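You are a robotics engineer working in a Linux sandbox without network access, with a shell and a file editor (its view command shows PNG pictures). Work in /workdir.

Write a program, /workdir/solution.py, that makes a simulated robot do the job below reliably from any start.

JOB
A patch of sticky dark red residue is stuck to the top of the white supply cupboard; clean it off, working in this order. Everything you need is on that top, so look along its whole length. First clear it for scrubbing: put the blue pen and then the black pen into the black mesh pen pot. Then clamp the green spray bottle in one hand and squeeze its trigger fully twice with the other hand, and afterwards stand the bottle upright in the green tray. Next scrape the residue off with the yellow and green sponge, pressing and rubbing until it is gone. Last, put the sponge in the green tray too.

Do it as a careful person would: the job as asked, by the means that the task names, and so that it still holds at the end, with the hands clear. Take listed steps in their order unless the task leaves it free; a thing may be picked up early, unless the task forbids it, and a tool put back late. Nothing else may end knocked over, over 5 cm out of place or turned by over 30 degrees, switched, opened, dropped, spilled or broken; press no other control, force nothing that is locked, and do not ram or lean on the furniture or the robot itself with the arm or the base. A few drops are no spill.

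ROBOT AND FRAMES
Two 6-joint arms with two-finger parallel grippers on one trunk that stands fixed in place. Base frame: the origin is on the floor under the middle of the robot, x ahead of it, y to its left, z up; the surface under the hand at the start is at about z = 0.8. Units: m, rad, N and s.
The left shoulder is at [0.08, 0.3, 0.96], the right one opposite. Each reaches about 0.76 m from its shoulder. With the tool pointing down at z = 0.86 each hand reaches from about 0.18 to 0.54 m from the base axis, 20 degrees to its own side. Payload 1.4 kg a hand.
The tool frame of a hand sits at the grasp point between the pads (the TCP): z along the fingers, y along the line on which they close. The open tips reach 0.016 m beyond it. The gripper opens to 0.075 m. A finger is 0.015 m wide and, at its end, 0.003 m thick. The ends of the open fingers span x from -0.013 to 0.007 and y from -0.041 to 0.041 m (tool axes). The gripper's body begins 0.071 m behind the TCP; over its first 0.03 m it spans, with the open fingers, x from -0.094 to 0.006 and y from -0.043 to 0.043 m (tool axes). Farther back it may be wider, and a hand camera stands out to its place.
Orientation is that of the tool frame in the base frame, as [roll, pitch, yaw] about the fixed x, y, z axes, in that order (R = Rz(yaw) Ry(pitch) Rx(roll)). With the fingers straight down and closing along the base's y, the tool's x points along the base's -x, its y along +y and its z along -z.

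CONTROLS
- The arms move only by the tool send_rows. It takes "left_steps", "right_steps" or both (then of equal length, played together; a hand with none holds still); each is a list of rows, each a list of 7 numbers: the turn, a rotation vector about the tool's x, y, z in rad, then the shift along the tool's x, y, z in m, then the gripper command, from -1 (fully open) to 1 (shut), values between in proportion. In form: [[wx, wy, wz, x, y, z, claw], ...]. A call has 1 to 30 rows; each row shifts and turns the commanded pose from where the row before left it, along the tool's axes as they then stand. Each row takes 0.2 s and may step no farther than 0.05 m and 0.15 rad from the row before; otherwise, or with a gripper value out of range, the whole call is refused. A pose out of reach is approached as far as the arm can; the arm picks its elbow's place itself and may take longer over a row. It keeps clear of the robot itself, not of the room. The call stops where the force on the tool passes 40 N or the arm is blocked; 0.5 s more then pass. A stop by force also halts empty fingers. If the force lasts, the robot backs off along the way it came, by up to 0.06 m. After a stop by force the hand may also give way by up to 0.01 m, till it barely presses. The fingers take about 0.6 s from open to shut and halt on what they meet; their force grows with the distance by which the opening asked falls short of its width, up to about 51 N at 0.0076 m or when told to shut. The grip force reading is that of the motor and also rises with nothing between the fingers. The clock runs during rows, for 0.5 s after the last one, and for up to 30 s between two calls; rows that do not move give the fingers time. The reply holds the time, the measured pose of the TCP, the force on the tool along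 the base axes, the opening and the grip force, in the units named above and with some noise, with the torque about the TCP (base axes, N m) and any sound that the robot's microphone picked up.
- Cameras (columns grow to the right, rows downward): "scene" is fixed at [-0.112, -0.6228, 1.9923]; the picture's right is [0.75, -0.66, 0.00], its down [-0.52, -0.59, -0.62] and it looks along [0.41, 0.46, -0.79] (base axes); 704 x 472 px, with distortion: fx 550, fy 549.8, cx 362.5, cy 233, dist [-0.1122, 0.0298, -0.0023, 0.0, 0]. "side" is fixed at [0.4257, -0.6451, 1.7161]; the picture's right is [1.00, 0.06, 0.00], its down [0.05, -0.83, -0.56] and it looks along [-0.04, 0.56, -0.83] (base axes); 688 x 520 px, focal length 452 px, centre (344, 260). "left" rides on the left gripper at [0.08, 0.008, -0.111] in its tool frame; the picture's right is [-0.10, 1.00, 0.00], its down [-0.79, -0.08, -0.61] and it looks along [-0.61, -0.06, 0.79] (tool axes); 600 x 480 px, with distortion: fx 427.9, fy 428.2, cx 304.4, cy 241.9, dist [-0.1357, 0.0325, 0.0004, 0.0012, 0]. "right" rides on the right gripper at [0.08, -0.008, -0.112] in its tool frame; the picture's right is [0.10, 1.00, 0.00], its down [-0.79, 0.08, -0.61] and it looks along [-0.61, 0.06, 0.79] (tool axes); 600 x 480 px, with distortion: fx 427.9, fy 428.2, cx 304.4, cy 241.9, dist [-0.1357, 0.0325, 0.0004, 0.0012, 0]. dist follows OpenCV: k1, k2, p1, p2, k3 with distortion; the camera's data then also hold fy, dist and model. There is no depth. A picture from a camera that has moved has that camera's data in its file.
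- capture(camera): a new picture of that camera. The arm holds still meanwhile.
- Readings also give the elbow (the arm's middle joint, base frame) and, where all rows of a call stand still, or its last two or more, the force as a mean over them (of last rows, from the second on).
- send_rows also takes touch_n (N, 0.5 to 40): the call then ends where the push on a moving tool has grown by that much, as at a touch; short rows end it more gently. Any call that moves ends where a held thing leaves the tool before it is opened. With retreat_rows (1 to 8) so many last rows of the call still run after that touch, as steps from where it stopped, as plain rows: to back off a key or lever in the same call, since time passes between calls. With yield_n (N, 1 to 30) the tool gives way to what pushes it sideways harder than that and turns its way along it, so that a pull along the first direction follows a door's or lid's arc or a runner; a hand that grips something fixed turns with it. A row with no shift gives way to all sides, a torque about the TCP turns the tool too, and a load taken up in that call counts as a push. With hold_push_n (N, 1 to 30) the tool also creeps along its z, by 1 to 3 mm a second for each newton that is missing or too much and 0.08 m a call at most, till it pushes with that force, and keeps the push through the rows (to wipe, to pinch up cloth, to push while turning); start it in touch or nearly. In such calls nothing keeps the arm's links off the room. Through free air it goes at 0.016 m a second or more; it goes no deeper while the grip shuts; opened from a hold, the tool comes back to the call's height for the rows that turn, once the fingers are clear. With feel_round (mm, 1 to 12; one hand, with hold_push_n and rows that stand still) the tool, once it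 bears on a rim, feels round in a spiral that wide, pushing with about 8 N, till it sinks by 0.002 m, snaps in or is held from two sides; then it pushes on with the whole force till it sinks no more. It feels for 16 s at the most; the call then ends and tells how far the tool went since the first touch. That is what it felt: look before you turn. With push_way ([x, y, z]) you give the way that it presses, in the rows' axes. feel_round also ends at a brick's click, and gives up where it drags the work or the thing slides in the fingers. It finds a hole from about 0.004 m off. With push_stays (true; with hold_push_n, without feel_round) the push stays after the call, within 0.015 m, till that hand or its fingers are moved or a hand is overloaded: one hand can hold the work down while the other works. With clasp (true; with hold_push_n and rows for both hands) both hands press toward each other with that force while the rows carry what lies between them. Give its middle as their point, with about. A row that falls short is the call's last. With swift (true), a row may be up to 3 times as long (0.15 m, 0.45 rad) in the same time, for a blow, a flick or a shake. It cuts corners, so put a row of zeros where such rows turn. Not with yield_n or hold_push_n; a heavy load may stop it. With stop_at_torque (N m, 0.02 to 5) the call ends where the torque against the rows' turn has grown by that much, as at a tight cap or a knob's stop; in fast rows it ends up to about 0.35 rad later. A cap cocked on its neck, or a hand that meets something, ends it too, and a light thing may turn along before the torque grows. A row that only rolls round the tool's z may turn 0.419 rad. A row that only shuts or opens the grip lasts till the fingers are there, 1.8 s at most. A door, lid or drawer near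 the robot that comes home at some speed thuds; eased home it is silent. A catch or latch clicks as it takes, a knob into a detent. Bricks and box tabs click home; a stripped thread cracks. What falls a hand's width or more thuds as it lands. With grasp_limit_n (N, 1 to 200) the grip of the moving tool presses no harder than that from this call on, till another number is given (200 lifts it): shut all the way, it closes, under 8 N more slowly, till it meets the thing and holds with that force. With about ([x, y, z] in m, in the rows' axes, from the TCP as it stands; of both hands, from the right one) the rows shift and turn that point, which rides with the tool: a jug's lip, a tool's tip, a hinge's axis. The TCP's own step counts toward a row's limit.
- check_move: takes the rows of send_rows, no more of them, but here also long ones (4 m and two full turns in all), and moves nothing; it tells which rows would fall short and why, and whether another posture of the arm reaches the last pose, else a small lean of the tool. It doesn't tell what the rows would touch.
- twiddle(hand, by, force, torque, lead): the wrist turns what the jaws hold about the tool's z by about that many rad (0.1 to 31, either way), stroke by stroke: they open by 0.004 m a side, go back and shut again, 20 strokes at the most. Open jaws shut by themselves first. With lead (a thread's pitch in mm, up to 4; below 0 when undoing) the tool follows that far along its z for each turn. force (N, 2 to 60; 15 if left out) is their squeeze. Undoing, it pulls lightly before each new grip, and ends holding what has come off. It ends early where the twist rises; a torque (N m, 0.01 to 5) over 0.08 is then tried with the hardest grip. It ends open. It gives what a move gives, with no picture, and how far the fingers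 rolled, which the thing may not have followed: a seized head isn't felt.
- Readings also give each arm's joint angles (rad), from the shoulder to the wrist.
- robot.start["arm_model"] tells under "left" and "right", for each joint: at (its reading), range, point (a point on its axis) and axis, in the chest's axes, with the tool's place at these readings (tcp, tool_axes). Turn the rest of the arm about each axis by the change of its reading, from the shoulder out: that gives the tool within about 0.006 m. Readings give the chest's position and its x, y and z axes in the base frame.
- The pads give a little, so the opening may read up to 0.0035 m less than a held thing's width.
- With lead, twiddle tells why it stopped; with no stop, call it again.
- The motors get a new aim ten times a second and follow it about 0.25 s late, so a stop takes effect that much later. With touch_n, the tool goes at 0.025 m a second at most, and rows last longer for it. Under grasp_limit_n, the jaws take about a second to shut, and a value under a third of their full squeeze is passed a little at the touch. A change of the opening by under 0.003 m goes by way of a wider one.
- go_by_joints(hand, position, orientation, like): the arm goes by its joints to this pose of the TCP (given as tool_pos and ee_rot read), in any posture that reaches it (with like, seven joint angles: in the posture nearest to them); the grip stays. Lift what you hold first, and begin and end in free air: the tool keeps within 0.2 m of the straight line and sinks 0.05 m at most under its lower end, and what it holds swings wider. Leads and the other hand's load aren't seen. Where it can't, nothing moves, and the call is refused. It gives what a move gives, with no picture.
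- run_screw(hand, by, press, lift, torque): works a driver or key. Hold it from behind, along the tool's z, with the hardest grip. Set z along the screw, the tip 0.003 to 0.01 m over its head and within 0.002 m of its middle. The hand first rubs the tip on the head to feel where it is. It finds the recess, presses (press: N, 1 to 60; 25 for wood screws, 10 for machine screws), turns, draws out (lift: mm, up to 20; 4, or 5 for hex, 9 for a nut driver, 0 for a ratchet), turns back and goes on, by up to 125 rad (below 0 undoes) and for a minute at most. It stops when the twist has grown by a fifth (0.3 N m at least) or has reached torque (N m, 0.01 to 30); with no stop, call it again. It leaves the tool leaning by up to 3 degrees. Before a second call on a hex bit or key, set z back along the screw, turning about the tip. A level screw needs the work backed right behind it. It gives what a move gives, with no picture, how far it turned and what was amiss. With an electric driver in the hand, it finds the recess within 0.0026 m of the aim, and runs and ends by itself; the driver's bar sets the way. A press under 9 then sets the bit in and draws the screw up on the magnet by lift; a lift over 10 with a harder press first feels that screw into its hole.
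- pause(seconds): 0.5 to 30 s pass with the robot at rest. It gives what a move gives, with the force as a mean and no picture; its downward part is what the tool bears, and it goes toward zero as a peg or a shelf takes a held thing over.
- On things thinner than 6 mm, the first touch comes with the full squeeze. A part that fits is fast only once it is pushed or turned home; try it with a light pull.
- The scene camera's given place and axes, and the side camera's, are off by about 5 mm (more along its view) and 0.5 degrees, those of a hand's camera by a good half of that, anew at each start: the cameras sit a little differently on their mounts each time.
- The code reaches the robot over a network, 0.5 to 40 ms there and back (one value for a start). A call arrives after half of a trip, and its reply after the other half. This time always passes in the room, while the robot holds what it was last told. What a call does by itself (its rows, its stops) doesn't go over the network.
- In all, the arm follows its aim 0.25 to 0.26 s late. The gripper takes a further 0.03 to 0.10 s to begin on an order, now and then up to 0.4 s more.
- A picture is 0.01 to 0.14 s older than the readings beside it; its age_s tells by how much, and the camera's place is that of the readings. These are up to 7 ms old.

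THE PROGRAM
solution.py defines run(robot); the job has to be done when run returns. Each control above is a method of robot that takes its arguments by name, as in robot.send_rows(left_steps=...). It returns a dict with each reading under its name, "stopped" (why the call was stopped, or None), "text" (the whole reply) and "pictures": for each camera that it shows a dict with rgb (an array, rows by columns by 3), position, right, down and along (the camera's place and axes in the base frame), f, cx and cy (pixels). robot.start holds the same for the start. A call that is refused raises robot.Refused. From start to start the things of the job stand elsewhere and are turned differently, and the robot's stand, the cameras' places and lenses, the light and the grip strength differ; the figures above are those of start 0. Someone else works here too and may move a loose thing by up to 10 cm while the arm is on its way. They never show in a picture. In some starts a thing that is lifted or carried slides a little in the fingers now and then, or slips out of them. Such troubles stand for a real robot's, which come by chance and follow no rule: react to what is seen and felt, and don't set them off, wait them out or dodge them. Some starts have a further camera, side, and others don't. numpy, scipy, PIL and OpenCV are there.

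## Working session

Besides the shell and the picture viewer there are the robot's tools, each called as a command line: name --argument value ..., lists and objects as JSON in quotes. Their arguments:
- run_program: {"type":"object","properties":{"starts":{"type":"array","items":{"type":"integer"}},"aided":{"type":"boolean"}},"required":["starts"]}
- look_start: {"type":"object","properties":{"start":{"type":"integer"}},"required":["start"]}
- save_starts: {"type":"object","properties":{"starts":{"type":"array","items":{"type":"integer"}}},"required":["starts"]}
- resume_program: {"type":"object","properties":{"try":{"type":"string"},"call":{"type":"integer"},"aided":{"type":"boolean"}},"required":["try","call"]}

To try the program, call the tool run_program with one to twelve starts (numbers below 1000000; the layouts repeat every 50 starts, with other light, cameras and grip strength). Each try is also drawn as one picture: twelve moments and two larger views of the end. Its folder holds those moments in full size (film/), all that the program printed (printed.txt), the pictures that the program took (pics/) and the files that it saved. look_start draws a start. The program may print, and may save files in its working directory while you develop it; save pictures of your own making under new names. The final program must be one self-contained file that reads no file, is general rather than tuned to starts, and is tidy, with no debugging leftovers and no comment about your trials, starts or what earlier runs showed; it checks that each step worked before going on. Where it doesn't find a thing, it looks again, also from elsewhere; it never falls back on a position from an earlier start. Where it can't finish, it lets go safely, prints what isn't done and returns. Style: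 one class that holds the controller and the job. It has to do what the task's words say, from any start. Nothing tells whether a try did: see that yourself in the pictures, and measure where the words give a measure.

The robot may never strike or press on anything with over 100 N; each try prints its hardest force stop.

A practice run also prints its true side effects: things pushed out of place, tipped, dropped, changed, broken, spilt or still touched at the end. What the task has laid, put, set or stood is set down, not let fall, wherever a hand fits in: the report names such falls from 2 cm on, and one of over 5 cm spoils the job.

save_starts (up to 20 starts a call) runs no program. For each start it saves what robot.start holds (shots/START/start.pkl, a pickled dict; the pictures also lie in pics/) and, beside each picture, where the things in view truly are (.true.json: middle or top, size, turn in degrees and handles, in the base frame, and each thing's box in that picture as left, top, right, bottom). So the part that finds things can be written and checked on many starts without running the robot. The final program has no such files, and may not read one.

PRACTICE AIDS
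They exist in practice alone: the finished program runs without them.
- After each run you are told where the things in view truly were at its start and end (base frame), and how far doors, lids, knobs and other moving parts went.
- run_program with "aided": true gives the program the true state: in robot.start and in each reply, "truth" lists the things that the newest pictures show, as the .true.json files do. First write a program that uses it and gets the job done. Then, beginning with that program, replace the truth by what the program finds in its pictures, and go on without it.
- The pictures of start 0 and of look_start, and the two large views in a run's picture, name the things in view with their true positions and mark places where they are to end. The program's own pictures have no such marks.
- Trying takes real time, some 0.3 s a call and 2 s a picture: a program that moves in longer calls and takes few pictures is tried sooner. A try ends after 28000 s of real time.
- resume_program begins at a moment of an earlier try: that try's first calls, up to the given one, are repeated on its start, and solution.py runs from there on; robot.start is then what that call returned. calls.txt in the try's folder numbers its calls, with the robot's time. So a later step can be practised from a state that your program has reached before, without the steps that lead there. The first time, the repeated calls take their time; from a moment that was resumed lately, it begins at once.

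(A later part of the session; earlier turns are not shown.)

```bash
cd /workdir; ls; ls runs tools src; wc -l src/*; cat src/a_head.py
```

```text
__pycache__
pics
runs
shots
solution.py
src
start0
tools
view
runs:
003_start0
004_start0
005_start0
005_start3
005_start9
006_start0
007_start0
008_start0
009_start0
010_start0
011_start0

src:
a_head.py
b_see.py
c_move.py
z_dev.py

tools:
base.py
build.sh
coll.py
dv.py
exp1.py
exp2.py
exp3.py
exp4.py
exp5.py
fit2.py
fit3.py
fitcam.py
kin.py
mont.py
rect.py
showlog.py
x_survey.py
  379 src/a_head.py
  259 src/b_see.py
  194 src/c_move.py
   31 src/z_dev.py
  863 total
"""Clear the cupboard top, work the spray bottle and scrub off the residue.

Things are found by fitting the outlines of simple solid models to the pictures. One
Kalman filter holds their places together with the errors of the arms and cameras, so
every look both locates a thing and calibrates the hand that is about to take it.
Poses are 4x4 matrices in the base frame; most helpers also take stacks of them.
"""
from types import SimpleNamespace

import cv2
import numpy as np
from scipy.spatial.transform import Rotation

TOP = 0.8                                   # height of the cupboard top
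AREA = np.array([[0.24, -0.56], [0.80, 0.44]])  # where things are looked for
SIDES = {'left': 1.0, 'right': -1.0}
OTHER = {'left': 'right', 'right': 'left'}
FULL_OPENING = 0.075


# ---------------------------------------------------------------- poses

def turn(axis, angle):
    """A turn about x, y or z (axis 0, 1 or 2)."""
    pose = np.tile(np.eye(4), np.shape(angle) + (1, 1))
    i, j = (axis + 1) % 3, (axis + 2) % 3
    pose[..., i, i] = pose[..., j, j] = np.cos(angle)
    pose[..., j, i] = np.sin(angle)
    pose[..., i, j] = -pose[..., j, i]
    return pose


def shift(x, y, z):
    offset = np.stack(np.broadcast_arrays(x, y, z), -1)
    pose = np.tile(np.eye(4), offset.shape[:-1] + (1, 1))
    pose[..., :3, 3] = offset
    return pose


def pose_of(twist):
    """The pose given by a rotation vector and a shift."""
    twist = np.array(twist, float)
    pose = shift(twist[..., 3], twist[..., 4], twist[..., 5])
    rotation = Rotation.from_rotvec(twist[..., :3].reshape(-1, 3)).as_matrix()
    pose[..., :3, :3] = rotation.reshape(twist.shape[:-1] + (3, 3))
    return pose


def between(start, end):
    """The rotation vector and shift that lead from one pose to another, in the first one's axes."""
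    pose = np.linalg.inv(start) @ end
    rotation = Rotation.from_matrix(pose[..., :3, :3].reshape(-1, 3, 3)).as_rotvec()
    return np.concatenate([rotation.reshape(pose.shape[:-2] + (3,)), pose[..., :3, 3]], -1)


def carry(pose, points):
    """Points, taken from a pose's own frame into the frame it is given in."""
    return np.asarray(points) @ np.swapaxes(pose[..., :3, :3], -1, -2) + pose[..., None, :3, 3]


def heading(pose):
    return np.arctan2(pose[..., 1, 0], pose[..., 0, 0])


def wrap(angle):
    return (angle + np.pi) % (2 * np.pi) - np.pi


# ---------------------------------------------------------------- the arms

LOWEST = np.array([-2.0, -1.536, 0.55, -1.536, -1.536, -2.059])
HIGHEST = np.array([2.0, 2.059, 3.054, 1.536, 1.536, 2.059])
UPPER_ARM, FOREARM, KINK, WRIST = 0.264, np.hypot(0.245, 0.06), np.arctan2(0.06, 0.245), 0.074
TCP = shift(0.044, 0, 0.1663)
STIFFNESS = np.array([80, 80, 80, 10, 10, 10])                     # N m per rad
FRICTION = np.array([0.004, 0.008, 0.008, 0.006, 0.007, 0.004])    # how far a joint trails its command
PARKED = np.array([1.2, -0.5, 1.7, 1.0, 0, 0])


def arm_base(hand):
    return shift(0.06, 0.3 * SIDES[hand], 0.96)


def arm_frames(base, q):
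    """The frames of upper arm, forearm, wrist, palm and tool."""
    upper = base @ turn(2, q[..., 0]) @ shift(0.02, 0, 0) @ turn(1, q[..., 1])
    fore = upper @ shift(0, 0, UPPER_ARM) @ turn(1, q[..., 2])
    wrist = fore @ shift(-0.06, 0, 0.245) @ turn(1, q[..., 3])
    palm = wrist @ shift(0, 0, WRIST) @ turn(0, q[..., 4])
    return [upper, fore, wrist, palm, palm @ turn(2, q[..., 5]) @ TCP]


def forward(hand, q):
    return arm_frames(arm_base(hand), q)[-1]


def inverse(hand, pose):
    """The elbow-up joint angles for a tool pose; out of reach they pass the elbow's limit."""
    palm = np.linalg.inv(arm_base(hand)) @ pose @ np.linalg.inv(TCP)
    swing = np.arctan2(palm[..., 1, 3], palm[..., 0, 3])
    palm = turn(2, -swing) @ palm
    pitch = wrap(np.arctan2(palm[..., 0, 2], palm[..., 2, 2]) - 2.3) + 2.3
    out = palm[..., 0, 3] - 0.02 - WRIST * np.sin(pitch)
    up = palm[..., 2, 3] - WRIST * np.cos(pitch)
    cosine = (out ** 2 + up ** 2 - UPPER_ARM ** 2 - FOREARM ** 2) / (2 * UPPER_ARM * FOREARM)
    bend = np.arccos(np.clip(cosine, -1, 1))
    shoulder = np.arctan2(out, up) - np.arctan2(FOREARM * np.sin(bend), UPPER_ARM + FOREARM * np.cos(bend))
    return np.stack([swing, shoulder, bend + KINK, pitch - shoulder - bend - KINK,
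                     np.arcsin(np.clip(-palm[..., 1, 2], -1, 1)),
                     np.arctan2(palm[..., 1, 0], palm[..., 1, 1])], -1)


def slack(q):
    """How far the joints are from their nearest limit."""
    return np.minimum(q - LOWEST, HIGHEST - q).min(-1)


# Spheres (x, y, z, radius) that cover the robot, each in the frame of its link.
LINK_SPHERES = [np.array([(0, 0, z, 0.042) for z in (0.05, 0.1, 0.15, 0.2)] + [(0, 0, 0.264, 0.052)]),
                np.array([(-0.04, 0, 0.02, 0.045), (-0.06, 0, 0.245, 0.046)]
                         + [(-0.06, 0, z, 0.038) for z in (0.06, 0.11, 0.16, 0.2)]),
                np.array([(-0.03, 0, 0.03, 0.04), (-0.066, 0, 0.074, 0.044)]),
                np.array([(0, 0, 0, 0.038)])]
PALM_SPHERES = np.array([(x, y, -0.084, 0.019) for x in (-0.01, -0.044, -0.078) for y in (-0.028, 0, 0.028)]
                        + [(x, 0, -0.123, 0.011) for x in (0, 0.02, 0.04, 0.06)]
                        + [(-0.044, 0, -0.115, 0.034), (-0.044, 0, -0.145, 0.034),
                           (-0.08, 0, -0.112, 0.022), (0.087, 0, -0.121, 0.024)])
FINGER_SPHERES = np.array([(-0.001, 0.002, 0.01, 0.007), (-0.002, 0.003, 0, 0.007), (-0.013, 0.003, -0.003, 0.007),
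                           (-0.003, 0.006, -0.014, 0.009), (-0.021, 0.006, -0.015, 0.009)]
                          + [(x, 0.009, -0.032, 0.011) for x in (-0.005, -0.022, -0.039)]
                          + [(x, 0.013, -0.055, 0.015) for x in (-0.008, -0.032, -0.056, -0.08)])
TRUNK_SPHERES = np.array([(-0.04, 0, z, 0.04) for z in np.arange(0.9, 1.5, 0.05)]
                         + [(-0.02, y, z, 0.06) for y in (-0.05, 0, 0.05) for z in (1.54, 1.6)])


def hand_spheres(opening):
    finger = FINGER_SPHERES + (0, opening / 2, 0, 0)
    return np.vstack([PALM_SPHERES, finger, finger * (1, -1, 1, 1)])


# ---------------------------------------------------------------- shapes of things

GREEN, YELLOW, ORANGE, BLUE, DARK, PLAIN = range(6)
# Hue range (degrees) and least saturation of each colour, in white-balanced log ratios.
HUES = [(184, 246, 0.28), (262, 290, 0.42), (274, 312, 0.5), (104, 162, 0.23)]


def drum(*levels):
    """Corner points of a solid with elliptic sections, each (z, half length, half width)."""
    angles = np.linspace(0, 2 * np.pi, 24, endpoint=False)
    return np.vstack([np.c_[a * np.cos(angles), b * np.sin(angles), np.full(24, z)] for z, a, b in levels])


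def rod(start, end, radius):
    return drum(*[(x, radius, radius) for x in np.linspace(start, end, 4)])[::3, [2, 0, 1]]


def slab(length, width, bottom, top, rounding):
    angles = np.radians([a + b for a in (0, 90, 180, 270) for b in (1, 30, 60, 89)])
    rim = np.c_[np.cos(angles), np.sin(angles)]
    rim = np.sign(rim) * (length / 2 - rounding, width / 2 - rounding) + rounding * rim
    rim = np.vstack([rim, np.linspace(rim[3::4], np.roll(rim, -4, 0)[::4], 6)[1:-1].reshape(-1, 2)])
    return np.vstack([np.c_[rim, np.full(len(rim), z)] for z in (bottom, top)])


def plate(width, *profile):
    """Corner points of a solid with the given (x, z) profile."""
    return np.array([(x, y, z) for x, z in profile for y in (-width / 2, width / 2)])


def kind(parts, grain, symmetry, hull=None, clear=()):
    """A sort of thing: its convex coloured parts, the first being the one it is searched by; the
    grain of that search; the turn in degrees after which it looks the same; its hull, if it is
    see-through; and points beside it that are never dark."""
    return SimpleNamespace(parts=parts, grain=grain, turns=np.radians(np.arange(0, symmetry, 7.5)),
                           cover=parts if hull is None else [(DARK, hull)], clear=np.reshape(clear, (-1, 3)))


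def gripper(opening):
    """The gripper as its own camera sees it."""
    sections = np.array([[(0.005, 0, z), (0.005, thick, z), (back, 0, z), (back, thick / 3, z)]
                         for z, thick, back in ((0.0155, 0.003, -0.004), (0.009, 0.0045, -0.0115),
                                                (-0.012, 0.0085, -0.026), (-0.05, 0.0245, -0.053),
                                                (-0.064, 0.026, -0.062))]) + (0, opening / 2, 0)
    fingers = [(DARK, piece.reshape(-1, 3) * (1, side, 1))
               for side in (-1, 1) for piece in (sections[:3], sections[2:])]
    return kind(fingers + [(PLAIN, slab(0.024, 0.124, -0.085, -0.06, 0.002))], 0.001, 360)


PEN_ENDS = [(x, 0, 0) for x in (-0.095, -0.078, 0.078, 0.095)]
THINGS = {
    'tray': kind([(GREEN, slab(0.2, 0.26, 0, 0.05, 0.002))], 0.01, 180),
    'bottle': kind([(GREEN, drum((0.001, 0.038, 0.024), (0.008, 0.041, 0.026), (0.082, 0.041, 0.026),
                                (0.096, 0.037, 0.024), (0.143, 0.0135, 0.0135))),
                    (GREEN, drum((0.143, 0.013, 0.013), (0.164, 0.013, 0.013))),
                    (ORANGE, drum((0.164, 0.016, 0.016), (0.183, 0.016, 0.016))),
                    (ORANGE, drum((0.183, 0.01, 0.01), (0.195, 0.01, 0.01))),
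                    (ORANGE, plate(0.014, (0.044, 0.207), (0.058, 0.207), (0.058, 0.222), (0.044, 0.222))),
                    (ORANGE, plate(0.012, (0.033, 0.195), (0.041, 0.195), (0.0465, 0.175), (0.0385, 0.175))),
                    (ORANGE, plate(0.012, (0.0385, 0.175), (0.0465, 0.175), (0.044, 0.157), (0.038, 0.157))),
                    (PLAIN, plate(0.026, (-0.041, 0.195), (0.044, 0.195), (0.044, 0.225), (-0.035, 0.225))),
                    (PLAIN, plate(0.024, (-0.041, 0.195), (-0.018, 0.195), (-0.034, 0.183), (-0.041, 0.185)))],
                   0.004, 360),
    'sponge': kind([(GREEN, slab(0.09, 0.06, 0.024, 0.0315, 0.008)), (YELLOW, slab(0.09, 0.06, 0.001, 0.024, 0.008))],
                   0.004, 180),
    'wiper': kind([(BLUE, slab(0.112, 0.05, 0.006, 0.0275, 0.004))], 0.004, 180),
    'pot': kind([(DARK, drum((0, 0.039, 0.039), (0.008, 0.039, 0.039)))], 0.004, 1,
                drum((0, 0.04, 0.04), (0.098, 0.04, 0.04))),
    'blue pen': kind([(BLUE, rod(-0.061, 0.02, 0.0048)), (DARK, rod(0.02, 0.053, 0.005))], 0.0035, 360),
    'black pen': kind([(DARK, rod(-0.057, 0.057, 0.0049))], 0.0035, 180, clear=PEN_ENDS),
}


# Spheres (x, y, z, radius) round the things that are carried.
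BULK = {'pen': [(x, 0, 0, 0.006) for x in np.linspace(-0.065, 0.065, 9)],
        'sponge': [(x, y, 0.016, 0.017) for x in (-0.032, 0, 0.032) for y in (-0.017, 0.017)],
        'bottle': [(x, 0, z, 0.027) for x in (-0.017, 0.017) for z in (0.024, 0.055, 0.09)]
        + [(x, 0, 0.21, 0.016) for x in (-0.028, 0, 0.025, 0.045)] + [(0, 0, 0.135, 0.022), (0, 0, 0.172, 0.017)]}


def block(pose, corners, rounded=False):
    """The box round some points as an obstacle: its inverse pose, half sizes and corner radius."""
    low, high = np.min(corners, 0), np.max(corners, 0)
    radius = min(high[:2] - low[:2]) / 2 * rounded
    return np.linalg.inv(pose @ shift(*(low + high) / 2)), (high - low) / 2 - (radius, radius, 0), radius


def gaps(points, blocks):
    """The distance of each point from the nearest block."""
    poses, halves, radii = map(np.array, zip(*blocks))
    local = (points @ poses[:, :3, :3].reshape(-1, 3).T).reshape(points.shape[:-1] + (-1, 3)) + poses[:, :3, 3]
    x, y, z = np.moveaxis(np.abs(local) - halves, -1, 0)

    def corner(a, b):
        return np.hypot(np.maximum(a, 0), np.maximum(b, 0)) + np.minimum(np.maximum(a, b), 0)

    return corner(corner(x, y) - radii, z).min(-1)


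# ---------------------------------------------------------------- pictures

def ramp(value, low, high):
    return np.clip((value - low) / (high - low), 0, 1)


def colour_maps(rgb):
    """How well each pixel of a white-balanced picture matches each colour, from 0 to 1."""
    smooth = cv2.GaussianBlur(rgb, (0, 0), 0.7)
    red, green, blue = np.moveaxis(np.log(smooth + 0.04), -1, 0)
    hue = np.degrees(np.arctan2(green - blue, green - red)) + 180
    saturation = np.hypot(red - green, blue - green)
    maps = [ramp(hue, low - 4, low + 4) * ramp(hue, high + 4, high - 4) * ramp(saturation, least - 0.1, least + 0.1)
            for low, high, least in HUES]
    maps.append(ramp(smooth.max(-1), 0.58, 0.3) * (1 - np.max([maps[GREEN], maps[BLUE]], 0)))
    return np.array(maps, np.float32)


def project(view, points):
    """The pixels of points given in the camera's frame."""
    return view.centre + view.focal * points[..., :2] / np.maximum(points[..., 2:], 1e-3)


def sample(image, pixels):
    """Interpolated values of an image at a table of pixels; NaN outside it."""
    return cv2.remap(image, pixels.astype(np.float32), None, cv2.INTER_LINEAR, borderValue=(np.nan,) * 4)


def lookup(maps, colours, pixels):
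    columns = np.clip(np.rint(pixels[..., 0]), 0, maps.shape[2] - 1).astype(int)
    rows = np.clip(np.rint(pixels[..., 1]), 0, maps.shape[1] - 1).astype(int)
    return maps[colours, rows, columns]


def silhouettes(view, parts, pose):
    """For each part in front of the camera, far ones first: depth, colour, outline points and their pixels."""
    found = []
    for colour, corners in parts:
        points = carry(pose, corners)
        ahead = points[:, 2] > np.maximum(0.01, 0.25 * np.abs(points[:, :2]).max(1))
        if ahead.sum() >= 4:
            pixels = project(view, points[ahead]).astype(np.float32)
            hull = cv2.convexHull(pixels, returnPoints=False)[:, 0]
            depth = np.linalg.norm(points.mean(0))
            found.append((depth, colour, corners[ahead][hull], pixels[hull]))
    return sorted(found, key=lambda part: -part[0])


def fill(image, pixels, value):
    cv2.fillConvexPoly(image, np.rint(pixels * 8).astype(np.int32), value, shift=3)


def outline(view, parts, pose, spacing):
    """Points on the colour borders of a thing at a pose in the camera's frame, with their outward normals."""
    shapes = silhouettes(view, parts, pose)
    label = np.zeros((1,) + view.rgb.shape[:2], np.uint8)
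    points, normals, owners = [np.zeros((0, 3))], [np.zeros((0, 2))], [np.zeros(0, int)]
    for number, (_, colour, corners, pixels) in enumerate(shapes, 1):
        fill(label[0], pixels, number)
        sides = np.roll(pixels, -1, 0) - pixels
        lengths = np.linalg.norm(sides, axis=1) + 1e-6
        ends = np.cumsum(lengths)
        if colour != PLAIN:
            along = np.arange(spacing / 2, ends[-1], max(spacing, ends[-1] / 150))
            side = np.searchsorted(ends, along)
            share = 1 - (ends[side] - along) / lengths[side]
            points.append(corners[side] + share[:, None] * (np.roll(corners, -1, 0) - corners)[side])
            normals.append(sides[side, ::-1] * (1, -1) / lengths[side, None])
            owners.append(np.full(len(side), number))
    points, normals, owners = map(np.concatenate, (points, normals, owners))
    pixels = project(view, carry(pose, points))
    colours = np.array([-1] + [shape[1] for shape in shapes])
    inner, outer = (lookup(label, 0, pixels + step * normals) for step in (-1, 2.5))
    keep = (inner <= owners) & ((colours[outer] != colours[owners]) | (outer == owners))
    return SimpleNamespace(points=points[keep], pixels=pixels[keep], normals=normals[keep],
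                           colours=colours[owners][keep], count=int(keep.sum()))


def sideways(radius, step):
    """A grid of shifts across a camera's view, short ones first."""
    steps = np.arange(-int(radius / step), int(radius / step) + 1) * step
    shifts = np.stack(np.meshgrid(steps, steps, 0), -1).reshape(-1, 3)
    return shifts[np.argsort(np.linalg.norm(shifts, axis=1))]


def best_shift(view, maps, thing, pose, shifts):
    """Of these shifts of a pose in the camera's frame, the one that lays the outline best on its colours."""
    grain = max(thing.grain * view.focal / max(carry(pose, thing.parts[0][1])[:, 2].mean(), 0.08), 1.5)
    rim = outline(view, thing.parts, pose, 2.5 * grain)
    if rim.count < 5:
        return SimpleNamespace(score=0, pose=pose, grain=grain)
    pixels = project(view, carry(pose, rim.points) + shifts[:, None])
    inner, outer = (lookup(maps, rim.colours, pixels + side * grain * rim.normals) for side in (-1, 1))
    scores = np.nan_to_num(inner - outer, nan=0.1).mean(1)
    beyond = lookup(maps, DARK, project(view, carry(pose, thing.clear) + shifts[:, None]))
    scores -= 0.2 * np.nan_to_num(beyond, nan=0.2).sum(1)
    return SimpleNamespace(score=scores.max(), pose=shift(*shifts[scores.argmax()]) @ pose, grain=grain)


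def edges(view, maps, rim, reach):
    """How far along each normal the matching edge lies (NaN if none), and which points are in sight."""
    steps = np.arange(-reach - 2, reach + 3)
    pixels = rim.pixels[:, None] + steps[:, None] * rim.normals[:, None]
    member = lookup(maps, rim.colours[:, None], pixels)
    contrast = member[:, :-4] - member[:, 4:]
    rgb = sample(view.rgb, pixels)
    slope = np.nan_to_num(np.linalg.norm(rgb[:, 2:] - rgb[:, :-2], axis=-1))
    score = slope[:, 1:-1] * (contrast > 0.3) * np.nan_to_num(contrast) / (1 + (steps[2:-2] / reach) ** 2)
    best, rows = score.argmax(1), np.arange(rim.count)
    before, peak, after = (slope[rows, best + k] for k in range(3))
    fine = np.clip((after - before) / np.maximum(4 * peak - 2 * before - 2 * after, 1e-6), -1, 1)
    return np.where(score[rows, best] > 0, best - reach + fine, np.nan), ~np.isnan(contrast[:, reach])


def fit_outline(view, maps, parts, prior, spread, pose, reach):
    """Refine a pose in the camera's frame on the picture's edges, given a prior pose and its covariance."""
    prior_weight = np.linalg.inv(spread)
    for reach in np.rint(np.geomspace(max(reach, 3), 3, 7)).astype(int):
        rim = outline(view, parts, pose, 3)
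        if rim.count < 10:
            return None
        offsets, in_sight = edges(view, maps, rim, reach)
        x, y, z = carry(pose, rim.points).T
        slopes = np.c_[rim.normals, -(rim.normals[:, 0] * x + rim.normals[:, 1] * y) / z] @ pose[:3, :3]
        slopes = np.c_[np.cross(rim.points, slopes), slopes] * view.focal / z[:, None]
        noise = np.hypot(0.8, 0.0006 * view.focal / z)
        found = ~np.isnan(offsets)
        offsets, step = np.nan_to_num(offsets), np.zeros(6)
        for scale in (reach, reach / 2, reach / 3):
            weights = found / noise ** 2 / (1 + ((offsets - slopes @ step) / np.maximum(scale, noise)) ** 2) ** 2
            weights *= min(1, 25 / max(found.sum(), 1))
            weight = slopes.T * weights @ slopes + prior_weight
            step = np.linalg.solve(weight, slopes.T * weights @ offsets - prior_weight @ between(prior, pose))
        pose = pose @ pose_of(step)
    agree = found & (np.abs(offsets - slopes @ step) < 1.3 * noise)
    moved = between(prior, pose)
    return SimpleNamespace(pose=pose, spread=np.linalg.inv(weight), surprise=moved @ prior_weight @ moved,
                           support=agree.sum() / max((in_sight | agree).sum(), 10), seen=in_sight.mean())
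```

```bash
cd /workdir; cat src/b_see.py
```

```text
class Cleaner:
    """The controller of both arms, and the job."""

    def __init__(self, robot):
        self.robot, self.reply = robot, robot.start
        self.cameras = [name for name in ('scene', 'side') if name in robot.start['pictures']]
        self.command = {hand: self.reading(hand) for hand in SIDES}
        self.target = {hand: self.joints(hand) for hand in SIDES}
        self.opening = {hand: FULL_OPENING for hand in SIDES}
        self.load = {hand: (0.0, np.zeros(3)) for hand in SIDES}  # downward force and where it acts
        self.trim = {hand: np.zeros(6) for hand in SIDES}
        self.drift = {hand: np.zeros(6) for hand in SIDES}        # the way each joint last moved
        self.held = {}        # hand: name and pose in the tool frame of what it holds
        self.places = {}      # name: the pose that the filter's estimate is counted from
        self.white, self.mount = {}, {}
        self.last_look = dict(self.target)
        self.viewpoints = []
        self.rng = np.random.default_rng(0)
        degree = np.radians(1)
        spreads = {name: [1.0] * 6 for name in THINGS}
        spreads.update({camera: [0.4 * degree] * 3 + [0.004, 0.004, 0.008] for camera in self.cameras})
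        for hand in SIDES:
            spreads[hand, 'joints'] = degree * np.array([0.7, 2.2, 2.5, 2.8, 1.5, 2.0])
            spreads[hand, 'flex'] = [degree] * 3
            spreads[hand, 'base'] = [0.5 * degree] * 3 + [0.003] * 3
            spreads[hand, 'tool'] = [0.7 * degree] * 3 + [0.004] * 3
            spreads[hand, 'play'] = [0.45 * degree] * 3 + [0.0025] * 3
        ends = np.cumsum([len(spread) for spread in spreads.values()])
        self.slot = {key: slice(end - len(spreads[key]), end) for key, end in zip(spreads, ends)}
        self.variances = np.concatenate(list(spreads.values())) ** 2
        self.state, self.covariance = np.zeros(ends[-1]), np.diag(self.variances)

    # ------------------------------------------------------------ what is known

    def joints(self, hand):
        q, sign = self.reply[hand + '_joint angles'], -SIDES[hand]
        return np.array([sign * q[0], q[1], q[3], q[4], sign * (q[5] - np.pi / 2), sign * q[6]])

    def reading(self, hand):
        rotation = Rotation.from_euler('xyz', self.reply[hand + '_ee_rot']).as_rotvec()
        return pose_of([*rotation, *self.reply[hand + '_tool_pos']])

    def nearness(self, hand, q):
        """How much of the play seen at the hand's last look still holds at these joint angles."""
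        return np.exp(-np.linalg.norm(q - self.last_look[hand], axis=-1) / 1.2)

    def frames(self, hand, q, state=None):
        """Where the links truly are when the motors read these angles."""
        state = self.state if state is None else state
        offsets, flex, base, tool, play = (state[..., self.slot[hand, part]]
                                           for part in ('joints', 'flex', 'base', 'tool', 'play'))
        levers = np.sin(np.cumsum(q[..., 1:4], -1) - (0, KINK, 0)) @ [[0.5, 0, 0], [0.35, 0.7, 0], [0.15, 0.3, 1]]
        bent = q + offsets + (flex * levers) @ np.eye(6)[1:4]
        frames = arm_frames(arm_base(hand) @ pose_of(base), bent)
        return frames[:-1] + [frames[-1] @ pose_of(tool + play * self.nearness(hand, q)[..., None])]

    def tool(self, hand):
        return self.frames(hand, self.joints(hand))[-1]

    def pose(self, name, state=None):
        change = pose_of((self.state if state is None else state)[..., self.slot[name]])
        origin = shift(*self.places[name][:3, 3])
        return origin @ change @ np.linalg.inv(origin) @ self.places[name]

    def assume(self, name, pose, tilt=0.002, yaw=0.5, across=0.05, height=0.0005):
        """Start a thing's estimate afresh, with these uncertainties."""
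        slot = self.slot[name]
        self.places[name], self.state[slot] = pose, 0
        self.covariance[slot] = self.covariance[:, slot] = 0
        self.covariance[slot, slot] = np.diag(np.square([tilt, tilt, yaw, across, across, height]))

    def wall(self):
        """The wall lies no nearer than the backs of the things that stand before it."""
        if 'tray' not in self.places:
            return AREA[1, 0]
        return max(carry(self.pose(name), THINGS[name].cover[0][1])[:, 0].max()
                   for name in ('tray', 'pot') if name in self.places)

    def spheres(self, hand, q, extra=None):
        """Centres and radii of the spheres round an arm, its hand and any further ones in the tool frame."""
        groups = LINK_SPHERES + [hand_spheres(self.opening[hand]) if extra is None else extra]
        centres = [carry(frame, group[:, :3]) for frame, group in zip(self.frames(hand, q), groups)]
        return np.concatenate(centres, -2), np.concatenate([group[:, 3] for group in groups])

    # ------------------------------------------------------------ seeing

    def eye(self, view, state=None):
        """The true pose of the camera that took a view."""
        state = self.state if state is None else state
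        if view.camera in SIDES:
            return self.frames(view.camera, view.q, state)[-1] @ self.mount[view.camera]
        return view.given @ pose_of(state[..., self.slot[view.camera]])

    def capture(self, camera):
        """A new picture, freed of lens distortion and colour cast."""
        picture = self.robot.capture(camera=camera)['pictures'][camera]
        view = SimpleNamespace(camera=camera, given=np.eye(4), rgb=np.array(picture['rgb'], np.float32),
                               focal=picture['f'], centre=np.array([picture['cx'], picture['cy']]))
        view.given[:3] = np.transpose([picture[key] for key in ('right', 'down', 'along', 'position')])
        if picture.get('dist') is not None:
            view.focal *= 0.93
            lens, ideal = (np.array([[fx, 0, picture['cx']], [0, fy, picture['cy']], [0, 0, 1]])
                           for fx, fy in ((picture['f'], picture.get('fy', picture['f'])), (view.focal, view.focal)))
            source = cv2.initUndistortRectifyMap(lens, np.array(picture['dist'], float), None, ideal,
                                                 view.rgb.shape[1::-1], cv2.CV_32FC2)[0]
            view.rgb = sample(view.rgb, source)
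        view.rgb[[0, -1]] = view.rgb[:, [0, -1]] = np.nan
        first = camera not in self.white
        if camera in SIDES:
            view.q = self.joints(camera)
            if first:
                self.mount[camera] = np.linalg.inv(forward(camera, view.q)) @ view.given
            keep, slot = self.nearness(camera, view.q), self.slot[camera, 'play']
            self.state[slot] *= keep
            self.covariance[slot] *= keep
            self.covariance[:, slot] *= keep
            self.covariance[slot, slot] += np.diag((1 - keep ** 2) * self.variances[slot])
            self.last_look[camera] = view.q
        top = sample(view.rgb, self.top_pixels(view, np.mgrid[0.33:0.7:0.01, -0.42:0.32:0.01].T)).reshape(-1, 3)
        top = top[~np.isnan(top[:, 0])]
        if first or len(top) > 1000:
            top = top if len(top) > 50 else np.nan_to_num(view.rgb).reshape(-1, 3)
            self.white[camera] = np.median(top[top.sum(1) >= np.percentile(top.sum(1), 80)], 0)
        view.rgb /= self.white[camera]
        view.maps = colour_maps(view.rgb)
        if first and camera in SIDES:
            self.fit_mount(view)
        return view

    def fit_mount(self, view):
        """Correct where a hand's camera sits by the fingers that it sees."""
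        prior = np.linalg.inv(self.mount[view.camera])
        fingers = gripper(self.reply[view.camera + '_opening'])
        start = best_shift(view, view.maps, fingers, prior, sideways(0.008, 0.0007)).pose
        spread = np.diag(np.square([0.004] * 3 + [0.002] * 3))
        fit = fit_outline(view, view.maps, fingers.parts, prior, spread, start, 10)
        if fit and fit.support > 0.4:
            self.mount[view.camera] = np.linalg.inv(fit.pose)

    def top_pixels(self, view, xy, height=TOP):
        """The pixels at which a view shows these points of a level plane."""
        points = np.concatenate([xy, np.full(xy.shape[:-1] + (1,), height)], -1)
        return project(view, carry(np.linalg.inv(self.eye(view)), points))

    def cover(self, view, skip=None):
        """Depth and colour, pixel by pixel, of the robot and of the known things but one."""
        to_camera = np.linalg.inv(self.eye(view))
        shapes = []
        for name in self.places.keys() - {skip}:
            shapes += [(depth + 10 * (name == 'tray'), colour, pixels) for depth, colour, _, pixels
                       in silhouettes(view, THINGS[name].cover, to_camera @ self.pose(name))]
        balls = [TRUNK_SPHERES] + [np.column_stack(self.spheres(hand, self.joints(hand)))
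                                   for hand in SIDES if hand != view.camera]
        balls = np.vstack(balls)
        ring = drum((0, 1, 1))[::2, :2]
        for centre, radius in zip(carry(to_camera, balls[:, :3]), balls[:, 3]):
            if centre[2] > radius:
                size = view.focal * radius / np.sqrt(centre[2] ** 2 - radius ** 2)
                shapes.append((np.linalg.norm(centre), DARK, project(view, centre) + size * ring))
        if view.camera in SIDES:
            parts = gripper(self.reply[view.camera + '_opening']).parts
            shapes += [(0, DARK, part[3]) for part in silhouettes(view, parts, np.linalg.inv(self.mount[view.camera]))]
        depths = np.full(view.rgb.shape[:2], 99, np.float32)
        colours = np.full(view.rgb.shape[:2], PLAIN, np.uint8)
        for depth, colour, pixels in sorted(shapes, key=lambda shape: -shape[0]):
            fill(depths, pixels, float(depth))
            fill(colours, pixels, colour)
        return cv2.erode(depths, np.ones((5, 5))), colours

    def evidence(self, view, name, depth):
        """The colour maps without what hides a thing at this depth or looks like it."""
        depths, colours = self.cover(view, name)
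        maps = view.maps.copy()
        for colour in {part[0] for part in THINGS[name].parts} - {PLAIN}:
            alike = cv2.dilate((colours == colour).astype(np.uint8), np.ones((5, 5)))
            maps[colour, (depths < depth) | (alike > 0)] = np.nan
        return maps

    def expect(self, view, name):
        """A thing's pose in the camera's frame, its covariance, and the filter's gain for it."""
        states = self.state + np.vstack([np.zeros(len(self.state)), 1e-5 * np.eye(len(self.state))])
        poses = np.linalg.inv(self.eye(view, states)) @ self.pose(name, states)
        slopes = between(poses[0], poses[1:]).T / 1e-5
        spread = slopes @ self.covariance @ slopes.T + np.diag(np.square([0.002] * 3 + [0.0004] * 3))
        return poses[0], spread, self.covariance @ slopes.T @ np.linalg.inv(spread)

    def absorb(self, view, name, fit):
        """Update the filter with a fitted pose."""
        prior, spread, gain = self.expect(view, name)
        self.state += gain @ between(prior, fit.pose)
        self.state += gain @ between(np.linalg.inv(self.eye(view)) @ self.pose(name), fit.pose)
        self.covariance -= gain @ (spread - fit.spread) @ gain.T

    def track(self, view, name):
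        """Look for a thing where it is believed to be: True if seen, False if missing, None if out of sight."""
        thing = THINGS[name]
        prior, spread, _ = self.expect(view, name)
        maps = self.evidence(view, name, np.linalg.norm(carry(prior, thing.parts[0][1]).mean(0)))
        rim = outline(view, thing.parts, prior, 3)
        if rim.count < 10 or np.isnan(lookup(maps, rim.colours, rim.pixels)).mean() > 0.7:
            return None
        radius = np.clip(3 * np.sqrt(np.linalg.eigvalsh(spread[3:, 3:])[-1]), 0.01, 0.07)
        guess = best_shift(view, maps, thing, prior, sideways(radius, 0.7 * thing.grain))
        fits = [fit_outline(view, maps, thing.parts, prior, spread, pose, 2 * guess.grain)
                for pose in (prior, guess.pose)]
        fit = max(filter(None, fits), key=lambda fit: fit.support - fit.surprise / 200, default=None)
        if fit is None or fit.seen < 0.3:
            return None
        if fit.support > 0.55 and fit.surprise < 30:
            self.absorb(view, name, fit)
            return True
        return False if fit.seen > 0.6 else None

    def guesses(self, view, name, maps):
        """Rough poses at which a view may show a thing resting on the top, the likeliest first."""
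        thing, eye = THINGS[name], self.eye(view)
        colour, corners = thing.parts[0]
        middle, lift = corners.mean(0), TOP - min(corners[:, 2].min(), 0)
        (near, right), (far, left) = AREA
        grid = np.mgrid[near:far:thing.grain, right:left:thing.grain].T
        shown = sample(maps[colour], self.top_pixels(view, grid, lift + middle[2])) > 0.5
        shown = cv2.dilate(shown.astype(np.uint8), np.ones((3, 3) if 'pen' in name else (9, 9)))
        points = grid[(shown > 0) & (grid[..., 0] < self.wall() - 0.03)]
        cells = np.floor(points / 0.2) @ (1, 100)
        found = []
        for cell in np.unique(cells):
            centre = points[cells == cell].mean(0)
            shifts = (points[cells == cell] - centre) @ eye[:2, :3]
            poses = np.linalg.inv(eye) @ shift(*centre, lift) @ turn(2, thing.turns) @ shift(*-middle[:2], 0)
            found += [best_shift(view, maps, thing, pose, shifts) for pose in poses]
        return sorted((guess for guess in found if guess.score > 0.3), key=lambda guess: -guess.score)

    def search(self, view, name):
        """Look for a thing all over the top, and start its estimate afresh if it is there."""
        maps, eye = self.evidence(view, name, 9), self.eye(view)
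        saved = dict(self.places), self.state.copy(), self.covariance.copy()
        found = []
        for guess in self.guesses(view, name, maps)[:5]:
            self.assume(name, eye @ guess.pose)
            prior, spread, _ = self.expect(view, name)
            fit = fit_outline(view, maps, THINGS[name].parts, prior, spread, prior, 3 * guess.grain)
            if fit and fit.seen > 0.55 and fit.support > 0.68 and fit.surprise < 25:
                found.append((guess.score + fit.support, eye @ guess.pose, fit))
        self.places, self.state, self.covariance = saved
        if found:
            _, pose, fit = max(found, key=lambda entry: entry[0])
            self.assume(name, pose)
            self.absorb(view, name, fit)
        return bool(found)

    def look(self, camera, wanted=()):
        """Take a picture and update all it shows; the names of the things seen."""
        view = self.capture(camera)
        found = {name: self.track(view, name) for name in THINGS if name in self.places}
        for name in THINGS:
            if found.get(name, False) is False or (name in wanted and not found[name]):
                found[name] = self.search(view, name)
        return {name for name in found if found[name]}
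```

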